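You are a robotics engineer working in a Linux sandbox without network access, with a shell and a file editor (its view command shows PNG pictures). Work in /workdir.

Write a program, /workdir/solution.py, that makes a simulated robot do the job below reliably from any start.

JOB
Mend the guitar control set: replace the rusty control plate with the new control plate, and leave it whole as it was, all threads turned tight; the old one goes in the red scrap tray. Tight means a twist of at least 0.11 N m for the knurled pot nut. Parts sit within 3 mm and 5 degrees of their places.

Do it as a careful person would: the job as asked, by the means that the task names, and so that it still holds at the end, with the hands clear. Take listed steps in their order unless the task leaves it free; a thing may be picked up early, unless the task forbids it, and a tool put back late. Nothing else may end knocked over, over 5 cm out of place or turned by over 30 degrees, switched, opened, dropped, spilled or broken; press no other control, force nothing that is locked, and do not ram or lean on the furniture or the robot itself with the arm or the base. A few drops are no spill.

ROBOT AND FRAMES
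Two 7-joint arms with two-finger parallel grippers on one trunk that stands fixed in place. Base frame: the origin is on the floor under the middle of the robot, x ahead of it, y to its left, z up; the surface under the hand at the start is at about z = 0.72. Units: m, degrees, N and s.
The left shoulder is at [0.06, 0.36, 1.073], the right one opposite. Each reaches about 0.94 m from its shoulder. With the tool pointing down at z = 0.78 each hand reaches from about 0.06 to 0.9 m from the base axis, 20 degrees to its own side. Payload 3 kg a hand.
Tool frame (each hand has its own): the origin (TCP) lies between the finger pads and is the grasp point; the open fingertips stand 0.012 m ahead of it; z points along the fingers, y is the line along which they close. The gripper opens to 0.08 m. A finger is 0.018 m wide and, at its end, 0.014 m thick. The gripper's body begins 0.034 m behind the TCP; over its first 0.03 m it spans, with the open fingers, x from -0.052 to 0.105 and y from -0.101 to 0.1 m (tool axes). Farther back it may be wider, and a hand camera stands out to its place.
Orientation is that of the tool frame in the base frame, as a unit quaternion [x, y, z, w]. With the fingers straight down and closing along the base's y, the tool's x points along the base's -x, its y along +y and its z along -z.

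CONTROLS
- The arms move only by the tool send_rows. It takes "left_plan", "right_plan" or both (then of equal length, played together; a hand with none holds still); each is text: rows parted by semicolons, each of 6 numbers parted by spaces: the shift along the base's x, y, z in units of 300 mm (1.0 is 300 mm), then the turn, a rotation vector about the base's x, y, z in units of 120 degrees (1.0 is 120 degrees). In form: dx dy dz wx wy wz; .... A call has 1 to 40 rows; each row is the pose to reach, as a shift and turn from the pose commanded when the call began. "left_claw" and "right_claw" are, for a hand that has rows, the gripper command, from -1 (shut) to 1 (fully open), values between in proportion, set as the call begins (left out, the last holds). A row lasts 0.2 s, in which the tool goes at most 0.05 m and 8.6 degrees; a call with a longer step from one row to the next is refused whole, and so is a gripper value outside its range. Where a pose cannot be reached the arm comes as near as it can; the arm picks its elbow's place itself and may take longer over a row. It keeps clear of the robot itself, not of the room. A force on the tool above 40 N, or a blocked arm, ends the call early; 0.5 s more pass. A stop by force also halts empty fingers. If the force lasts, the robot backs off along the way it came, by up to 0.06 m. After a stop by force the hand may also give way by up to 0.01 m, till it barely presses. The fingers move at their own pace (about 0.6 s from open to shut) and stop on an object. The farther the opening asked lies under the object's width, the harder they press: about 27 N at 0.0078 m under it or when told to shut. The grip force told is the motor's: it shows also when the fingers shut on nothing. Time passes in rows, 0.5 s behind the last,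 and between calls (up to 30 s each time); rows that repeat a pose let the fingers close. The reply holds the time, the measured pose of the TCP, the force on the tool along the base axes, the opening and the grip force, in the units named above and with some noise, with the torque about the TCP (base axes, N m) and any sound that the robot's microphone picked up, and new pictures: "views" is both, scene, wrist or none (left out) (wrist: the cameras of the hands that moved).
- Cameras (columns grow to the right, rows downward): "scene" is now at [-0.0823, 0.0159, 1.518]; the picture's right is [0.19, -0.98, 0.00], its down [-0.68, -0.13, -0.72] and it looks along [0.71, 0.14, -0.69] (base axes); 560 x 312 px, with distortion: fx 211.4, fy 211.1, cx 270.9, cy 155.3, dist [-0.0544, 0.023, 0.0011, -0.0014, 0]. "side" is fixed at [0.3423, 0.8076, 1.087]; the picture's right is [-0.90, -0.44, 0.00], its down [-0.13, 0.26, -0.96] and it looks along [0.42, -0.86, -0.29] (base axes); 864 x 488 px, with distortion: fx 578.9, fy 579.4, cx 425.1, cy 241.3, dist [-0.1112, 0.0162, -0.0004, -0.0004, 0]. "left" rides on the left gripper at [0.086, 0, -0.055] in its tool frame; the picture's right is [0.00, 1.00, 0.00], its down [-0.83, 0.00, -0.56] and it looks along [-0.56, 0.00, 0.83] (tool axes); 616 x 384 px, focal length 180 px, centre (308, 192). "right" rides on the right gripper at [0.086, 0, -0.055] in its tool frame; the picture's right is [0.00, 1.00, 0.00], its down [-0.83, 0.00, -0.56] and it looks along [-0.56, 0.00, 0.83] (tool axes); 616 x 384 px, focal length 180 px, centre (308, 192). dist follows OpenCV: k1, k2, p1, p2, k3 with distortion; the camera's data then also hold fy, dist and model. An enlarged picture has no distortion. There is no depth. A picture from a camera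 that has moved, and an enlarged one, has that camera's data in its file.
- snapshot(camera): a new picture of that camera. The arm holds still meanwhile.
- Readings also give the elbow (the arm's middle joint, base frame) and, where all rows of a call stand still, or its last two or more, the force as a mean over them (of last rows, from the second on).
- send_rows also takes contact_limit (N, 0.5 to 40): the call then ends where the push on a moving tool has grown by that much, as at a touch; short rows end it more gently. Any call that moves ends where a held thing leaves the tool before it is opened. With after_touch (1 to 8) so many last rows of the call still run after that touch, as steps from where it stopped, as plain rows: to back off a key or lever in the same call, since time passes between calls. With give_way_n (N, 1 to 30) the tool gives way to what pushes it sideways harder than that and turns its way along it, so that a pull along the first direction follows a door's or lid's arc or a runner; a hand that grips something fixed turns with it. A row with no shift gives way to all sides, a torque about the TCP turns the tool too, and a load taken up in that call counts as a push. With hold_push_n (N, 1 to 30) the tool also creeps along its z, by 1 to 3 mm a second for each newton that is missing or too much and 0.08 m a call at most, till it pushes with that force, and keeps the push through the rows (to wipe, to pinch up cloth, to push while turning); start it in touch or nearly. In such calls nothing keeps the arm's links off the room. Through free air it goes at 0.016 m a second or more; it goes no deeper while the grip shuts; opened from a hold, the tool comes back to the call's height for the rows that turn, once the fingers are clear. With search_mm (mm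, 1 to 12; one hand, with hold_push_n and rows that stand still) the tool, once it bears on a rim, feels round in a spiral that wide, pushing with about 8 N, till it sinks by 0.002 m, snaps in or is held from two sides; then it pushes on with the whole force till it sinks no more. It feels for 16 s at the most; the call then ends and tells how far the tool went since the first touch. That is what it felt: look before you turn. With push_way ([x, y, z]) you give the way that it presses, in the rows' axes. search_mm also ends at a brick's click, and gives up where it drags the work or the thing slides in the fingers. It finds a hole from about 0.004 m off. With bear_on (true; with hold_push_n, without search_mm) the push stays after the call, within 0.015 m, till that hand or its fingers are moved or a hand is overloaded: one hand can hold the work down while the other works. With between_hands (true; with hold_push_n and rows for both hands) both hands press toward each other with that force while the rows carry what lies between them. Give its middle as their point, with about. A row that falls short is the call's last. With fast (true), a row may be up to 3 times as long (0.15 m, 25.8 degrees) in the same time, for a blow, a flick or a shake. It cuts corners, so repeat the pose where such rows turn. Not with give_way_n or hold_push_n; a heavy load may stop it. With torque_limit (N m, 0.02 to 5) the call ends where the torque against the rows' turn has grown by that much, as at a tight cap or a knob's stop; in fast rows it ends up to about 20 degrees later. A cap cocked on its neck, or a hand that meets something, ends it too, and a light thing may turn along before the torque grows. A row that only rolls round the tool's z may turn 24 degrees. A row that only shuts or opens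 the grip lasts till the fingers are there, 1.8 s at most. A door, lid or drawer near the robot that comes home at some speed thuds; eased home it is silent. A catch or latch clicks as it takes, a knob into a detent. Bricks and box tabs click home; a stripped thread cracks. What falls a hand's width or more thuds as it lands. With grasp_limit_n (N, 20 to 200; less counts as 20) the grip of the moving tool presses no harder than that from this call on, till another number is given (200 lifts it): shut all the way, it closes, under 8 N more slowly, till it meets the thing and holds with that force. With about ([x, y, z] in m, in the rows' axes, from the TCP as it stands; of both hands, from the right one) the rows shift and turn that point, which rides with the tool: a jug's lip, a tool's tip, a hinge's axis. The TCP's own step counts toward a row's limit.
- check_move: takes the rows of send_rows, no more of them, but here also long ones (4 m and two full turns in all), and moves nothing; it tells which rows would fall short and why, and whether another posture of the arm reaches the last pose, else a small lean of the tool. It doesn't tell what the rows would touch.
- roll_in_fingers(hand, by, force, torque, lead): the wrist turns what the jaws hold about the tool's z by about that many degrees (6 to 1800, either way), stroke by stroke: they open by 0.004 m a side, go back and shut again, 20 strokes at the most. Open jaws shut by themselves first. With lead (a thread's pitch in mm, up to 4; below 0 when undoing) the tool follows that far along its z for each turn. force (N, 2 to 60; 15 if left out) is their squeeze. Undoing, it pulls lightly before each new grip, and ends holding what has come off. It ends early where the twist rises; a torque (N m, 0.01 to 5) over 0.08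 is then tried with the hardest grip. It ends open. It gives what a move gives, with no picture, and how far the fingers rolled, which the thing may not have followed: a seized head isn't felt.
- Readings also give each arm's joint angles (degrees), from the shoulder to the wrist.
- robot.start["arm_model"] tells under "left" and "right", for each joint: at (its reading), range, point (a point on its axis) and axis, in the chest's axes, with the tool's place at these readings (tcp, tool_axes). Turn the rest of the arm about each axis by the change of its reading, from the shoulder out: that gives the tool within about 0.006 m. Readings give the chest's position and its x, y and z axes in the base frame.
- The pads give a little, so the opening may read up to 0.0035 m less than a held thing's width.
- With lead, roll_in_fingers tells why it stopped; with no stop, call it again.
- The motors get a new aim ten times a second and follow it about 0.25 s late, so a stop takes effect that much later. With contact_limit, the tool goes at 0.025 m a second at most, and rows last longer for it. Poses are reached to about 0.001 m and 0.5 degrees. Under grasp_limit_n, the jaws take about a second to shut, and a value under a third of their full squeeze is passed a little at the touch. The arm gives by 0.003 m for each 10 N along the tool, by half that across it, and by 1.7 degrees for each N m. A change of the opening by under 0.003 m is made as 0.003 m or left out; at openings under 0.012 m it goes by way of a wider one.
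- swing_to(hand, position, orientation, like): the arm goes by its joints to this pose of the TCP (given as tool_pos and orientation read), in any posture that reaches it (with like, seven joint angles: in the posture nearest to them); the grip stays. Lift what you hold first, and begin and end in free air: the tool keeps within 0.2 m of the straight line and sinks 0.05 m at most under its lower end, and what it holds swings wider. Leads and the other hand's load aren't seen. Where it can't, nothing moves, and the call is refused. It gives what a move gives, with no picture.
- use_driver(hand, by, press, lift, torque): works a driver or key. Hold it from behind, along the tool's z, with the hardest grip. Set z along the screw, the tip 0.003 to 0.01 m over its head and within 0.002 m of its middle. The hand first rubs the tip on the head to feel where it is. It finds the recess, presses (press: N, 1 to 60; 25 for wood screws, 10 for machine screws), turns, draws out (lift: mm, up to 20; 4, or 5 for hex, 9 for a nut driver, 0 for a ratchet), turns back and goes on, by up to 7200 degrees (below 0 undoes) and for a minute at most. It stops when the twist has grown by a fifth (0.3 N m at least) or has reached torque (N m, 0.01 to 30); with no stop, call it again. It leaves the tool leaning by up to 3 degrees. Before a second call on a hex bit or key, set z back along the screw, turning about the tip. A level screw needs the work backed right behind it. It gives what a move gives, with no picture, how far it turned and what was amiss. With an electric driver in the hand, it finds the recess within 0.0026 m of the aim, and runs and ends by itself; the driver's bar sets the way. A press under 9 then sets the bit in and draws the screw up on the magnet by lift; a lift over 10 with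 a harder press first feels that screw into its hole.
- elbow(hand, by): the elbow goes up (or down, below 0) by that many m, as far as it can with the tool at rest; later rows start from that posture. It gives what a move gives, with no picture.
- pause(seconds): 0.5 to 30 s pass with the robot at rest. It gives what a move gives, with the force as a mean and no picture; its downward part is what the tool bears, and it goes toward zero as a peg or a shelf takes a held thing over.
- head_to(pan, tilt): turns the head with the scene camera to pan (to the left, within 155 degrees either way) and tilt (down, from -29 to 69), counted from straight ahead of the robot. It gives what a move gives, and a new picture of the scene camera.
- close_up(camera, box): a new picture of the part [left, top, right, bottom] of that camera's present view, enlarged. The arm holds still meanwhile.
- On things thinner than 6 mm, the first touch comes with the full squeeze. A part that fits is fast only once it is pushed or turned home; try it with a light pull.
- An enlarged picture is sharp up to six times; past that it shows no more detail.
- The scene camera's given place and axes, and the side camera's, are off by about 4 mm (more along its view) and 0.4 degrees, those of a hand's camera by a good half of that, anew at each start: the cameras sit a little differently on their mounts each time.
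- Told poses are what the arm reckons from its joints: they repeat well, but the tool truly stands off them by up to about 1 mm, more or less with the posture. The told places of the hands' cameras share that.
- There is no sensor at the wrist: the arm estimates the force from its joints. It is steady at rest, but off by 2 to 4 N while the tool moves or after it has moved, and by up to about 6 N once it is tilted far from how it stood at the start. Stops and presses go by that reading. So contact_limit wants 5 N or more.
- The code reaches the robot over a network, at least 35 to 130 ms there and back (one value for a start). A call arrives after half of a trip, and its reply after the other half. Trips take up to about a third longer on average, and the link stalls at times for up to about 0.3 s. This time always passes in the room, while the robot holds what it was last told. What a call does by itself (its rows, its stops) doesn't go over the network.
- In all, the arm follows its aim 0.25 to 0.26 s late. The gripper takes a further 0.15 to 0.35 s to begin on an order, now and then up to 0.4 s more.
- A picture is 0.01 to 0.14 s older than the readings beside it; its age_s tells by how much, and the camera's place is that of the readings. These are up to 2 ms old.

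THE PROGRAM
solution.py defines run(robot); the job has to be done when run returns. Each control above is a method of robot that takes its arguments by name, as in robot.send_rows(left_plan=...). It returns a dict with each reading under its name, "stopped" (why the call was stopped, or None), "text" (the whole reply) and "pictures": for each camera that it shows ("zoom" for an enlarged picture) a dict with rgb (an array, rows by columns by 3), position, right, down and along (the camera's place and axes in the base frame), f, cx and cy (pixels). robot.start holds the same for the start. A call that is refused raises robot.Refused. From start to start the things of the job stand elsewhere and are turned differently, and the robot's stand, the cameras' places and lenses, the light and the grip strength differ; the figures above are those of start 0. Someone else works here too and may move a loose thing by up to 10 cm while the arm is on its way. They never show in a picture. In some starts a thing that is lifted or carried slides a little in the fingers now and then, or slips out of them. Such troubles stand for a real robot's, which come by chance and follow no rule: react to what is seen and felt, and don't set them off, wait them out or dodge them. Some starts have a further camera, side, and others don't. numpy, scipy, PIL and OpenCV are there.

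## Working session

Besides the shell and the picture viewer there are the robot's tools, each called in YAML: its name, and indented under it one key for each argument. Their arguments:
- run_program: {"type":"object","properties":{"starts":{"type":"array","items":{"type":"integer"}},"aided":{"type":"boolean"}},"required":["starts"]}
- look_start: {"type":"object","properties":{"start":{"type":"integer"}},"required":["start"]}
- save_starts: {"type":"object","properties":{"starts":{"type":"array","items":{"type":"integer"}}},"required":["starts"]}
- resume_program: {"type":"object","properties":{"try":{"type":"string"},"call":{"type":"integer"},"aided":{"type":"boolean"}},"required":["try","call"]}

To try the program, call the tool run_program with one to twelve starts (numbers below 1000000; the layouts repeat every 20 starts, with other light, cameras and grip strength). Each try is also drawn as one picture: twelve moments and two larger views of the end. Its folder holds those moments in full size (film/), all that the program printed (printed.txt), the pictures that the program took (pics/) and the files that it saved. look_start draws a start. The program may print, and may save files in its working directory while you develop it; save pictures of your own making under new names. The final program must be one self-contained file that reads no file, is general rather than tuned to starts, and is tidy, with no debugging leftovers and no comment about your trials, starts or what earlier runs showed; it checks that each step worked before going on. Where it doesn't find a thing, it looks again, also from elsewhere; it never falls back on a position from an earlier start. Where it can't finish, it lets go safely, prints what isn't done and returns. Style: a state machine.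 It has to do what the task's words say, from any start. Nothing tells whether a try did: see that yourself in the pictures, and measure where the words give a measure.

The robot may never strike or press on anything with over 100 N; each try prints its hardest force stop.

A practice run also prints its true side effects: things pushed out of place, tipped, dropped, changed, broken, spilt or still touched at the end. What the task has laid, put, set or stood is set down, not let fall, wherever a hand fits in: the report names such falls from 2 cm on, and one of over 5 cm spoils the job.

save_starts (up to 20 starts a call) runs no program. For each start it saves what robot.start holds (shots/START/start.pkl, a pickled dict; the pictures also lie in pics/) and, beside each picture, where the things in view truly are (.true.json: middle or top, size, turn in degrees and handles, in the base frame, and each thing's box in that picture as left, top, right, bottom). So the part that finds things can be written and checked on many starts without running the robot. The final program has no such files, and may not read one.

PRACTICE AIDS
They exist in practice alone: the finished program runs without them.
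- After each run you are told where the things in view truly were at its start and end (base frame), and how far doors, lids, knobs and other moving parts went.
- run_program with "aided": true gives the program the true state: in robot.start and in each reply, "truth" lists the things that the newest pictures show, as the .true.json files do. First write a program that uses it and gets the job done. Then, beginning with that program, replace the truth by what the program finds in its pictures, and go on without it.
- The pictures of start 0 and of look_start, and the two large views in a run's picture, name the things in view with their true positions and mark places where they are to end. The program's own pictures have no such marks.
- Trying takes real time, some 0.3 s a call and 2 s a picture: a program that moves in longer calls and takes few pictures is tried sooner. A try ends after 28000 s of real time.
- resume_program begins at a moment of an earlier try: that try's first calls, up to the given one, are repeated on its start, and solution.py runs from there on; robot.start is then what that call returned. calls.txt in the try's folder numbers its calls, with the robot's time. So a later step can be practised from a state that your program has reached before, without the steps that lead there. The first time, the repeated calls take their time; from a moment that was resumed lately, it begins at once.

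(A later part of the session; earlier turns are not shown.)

View /tmp/m_events.png

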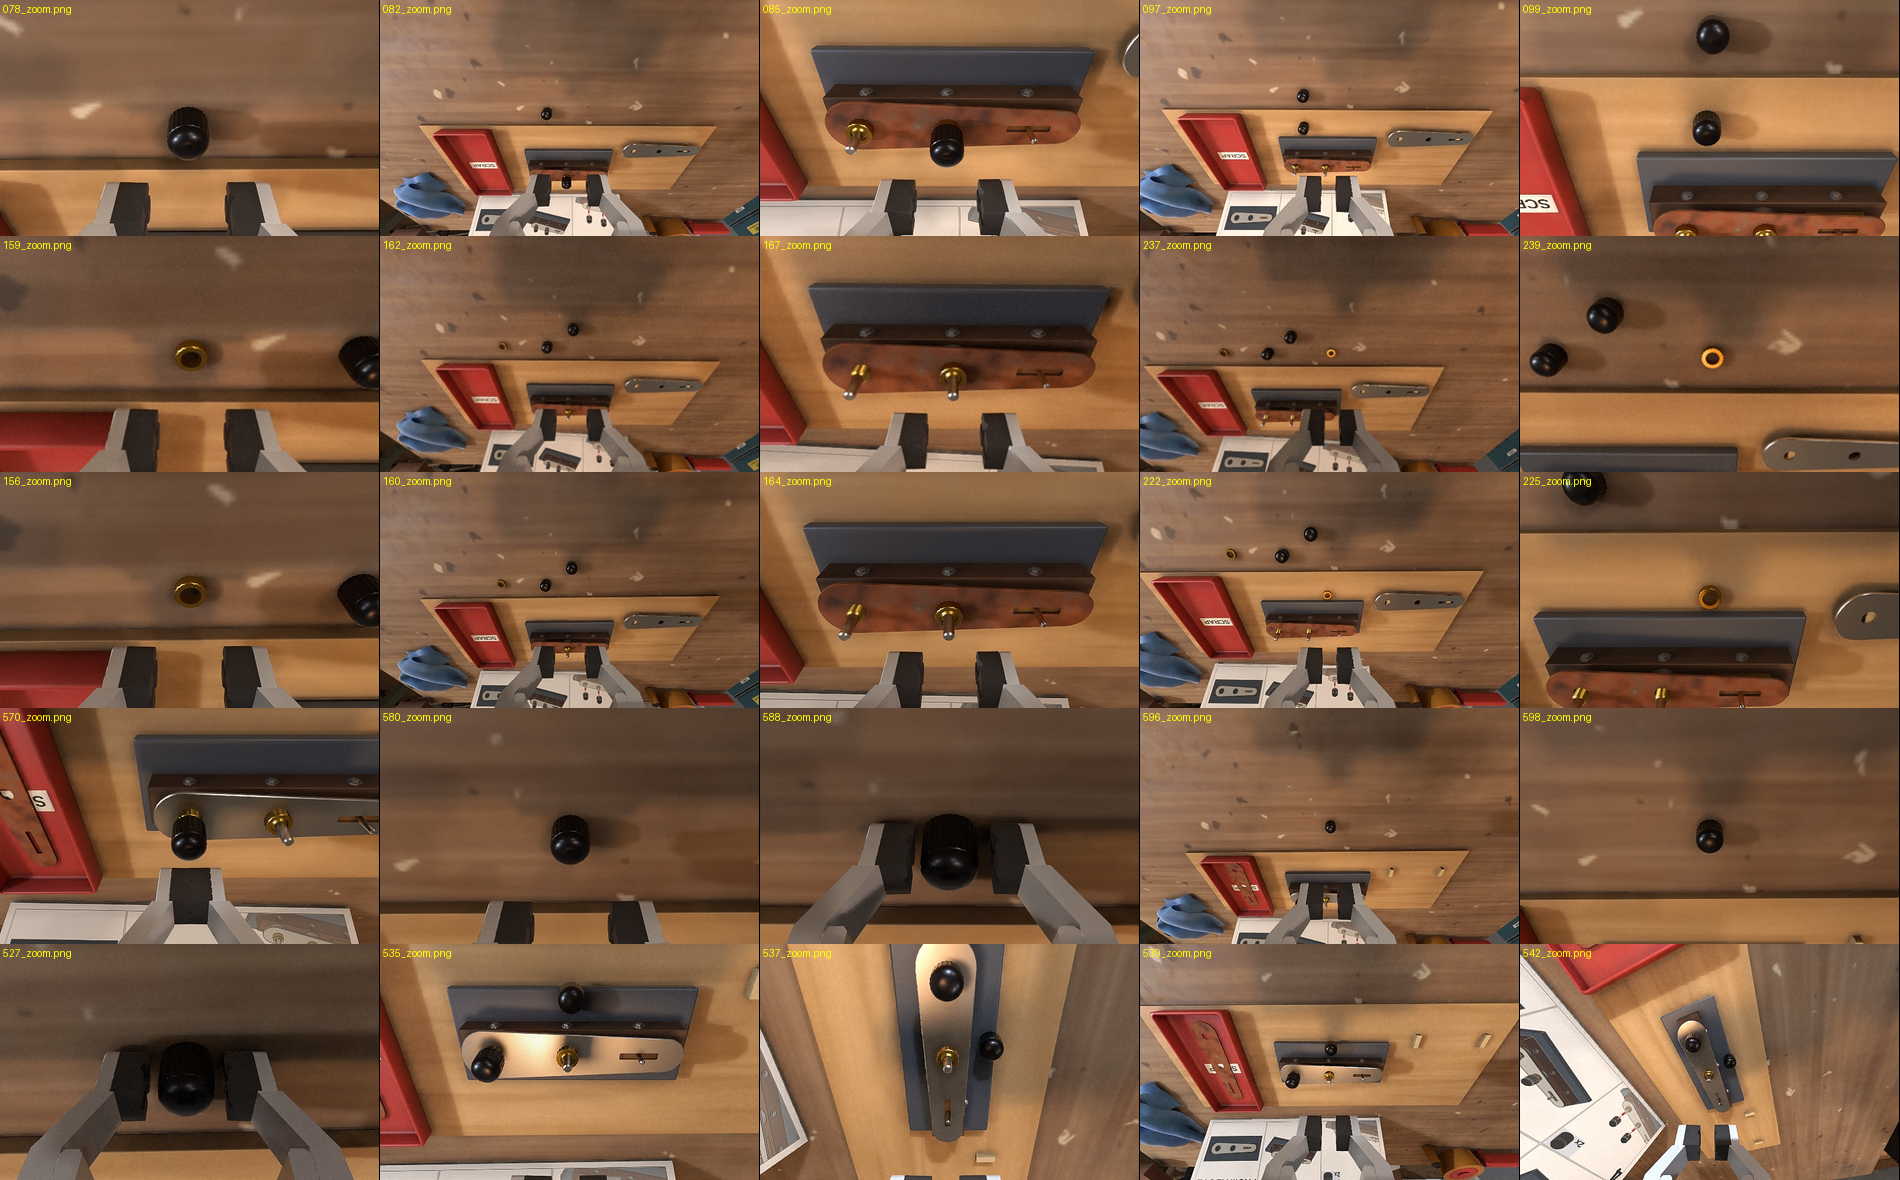

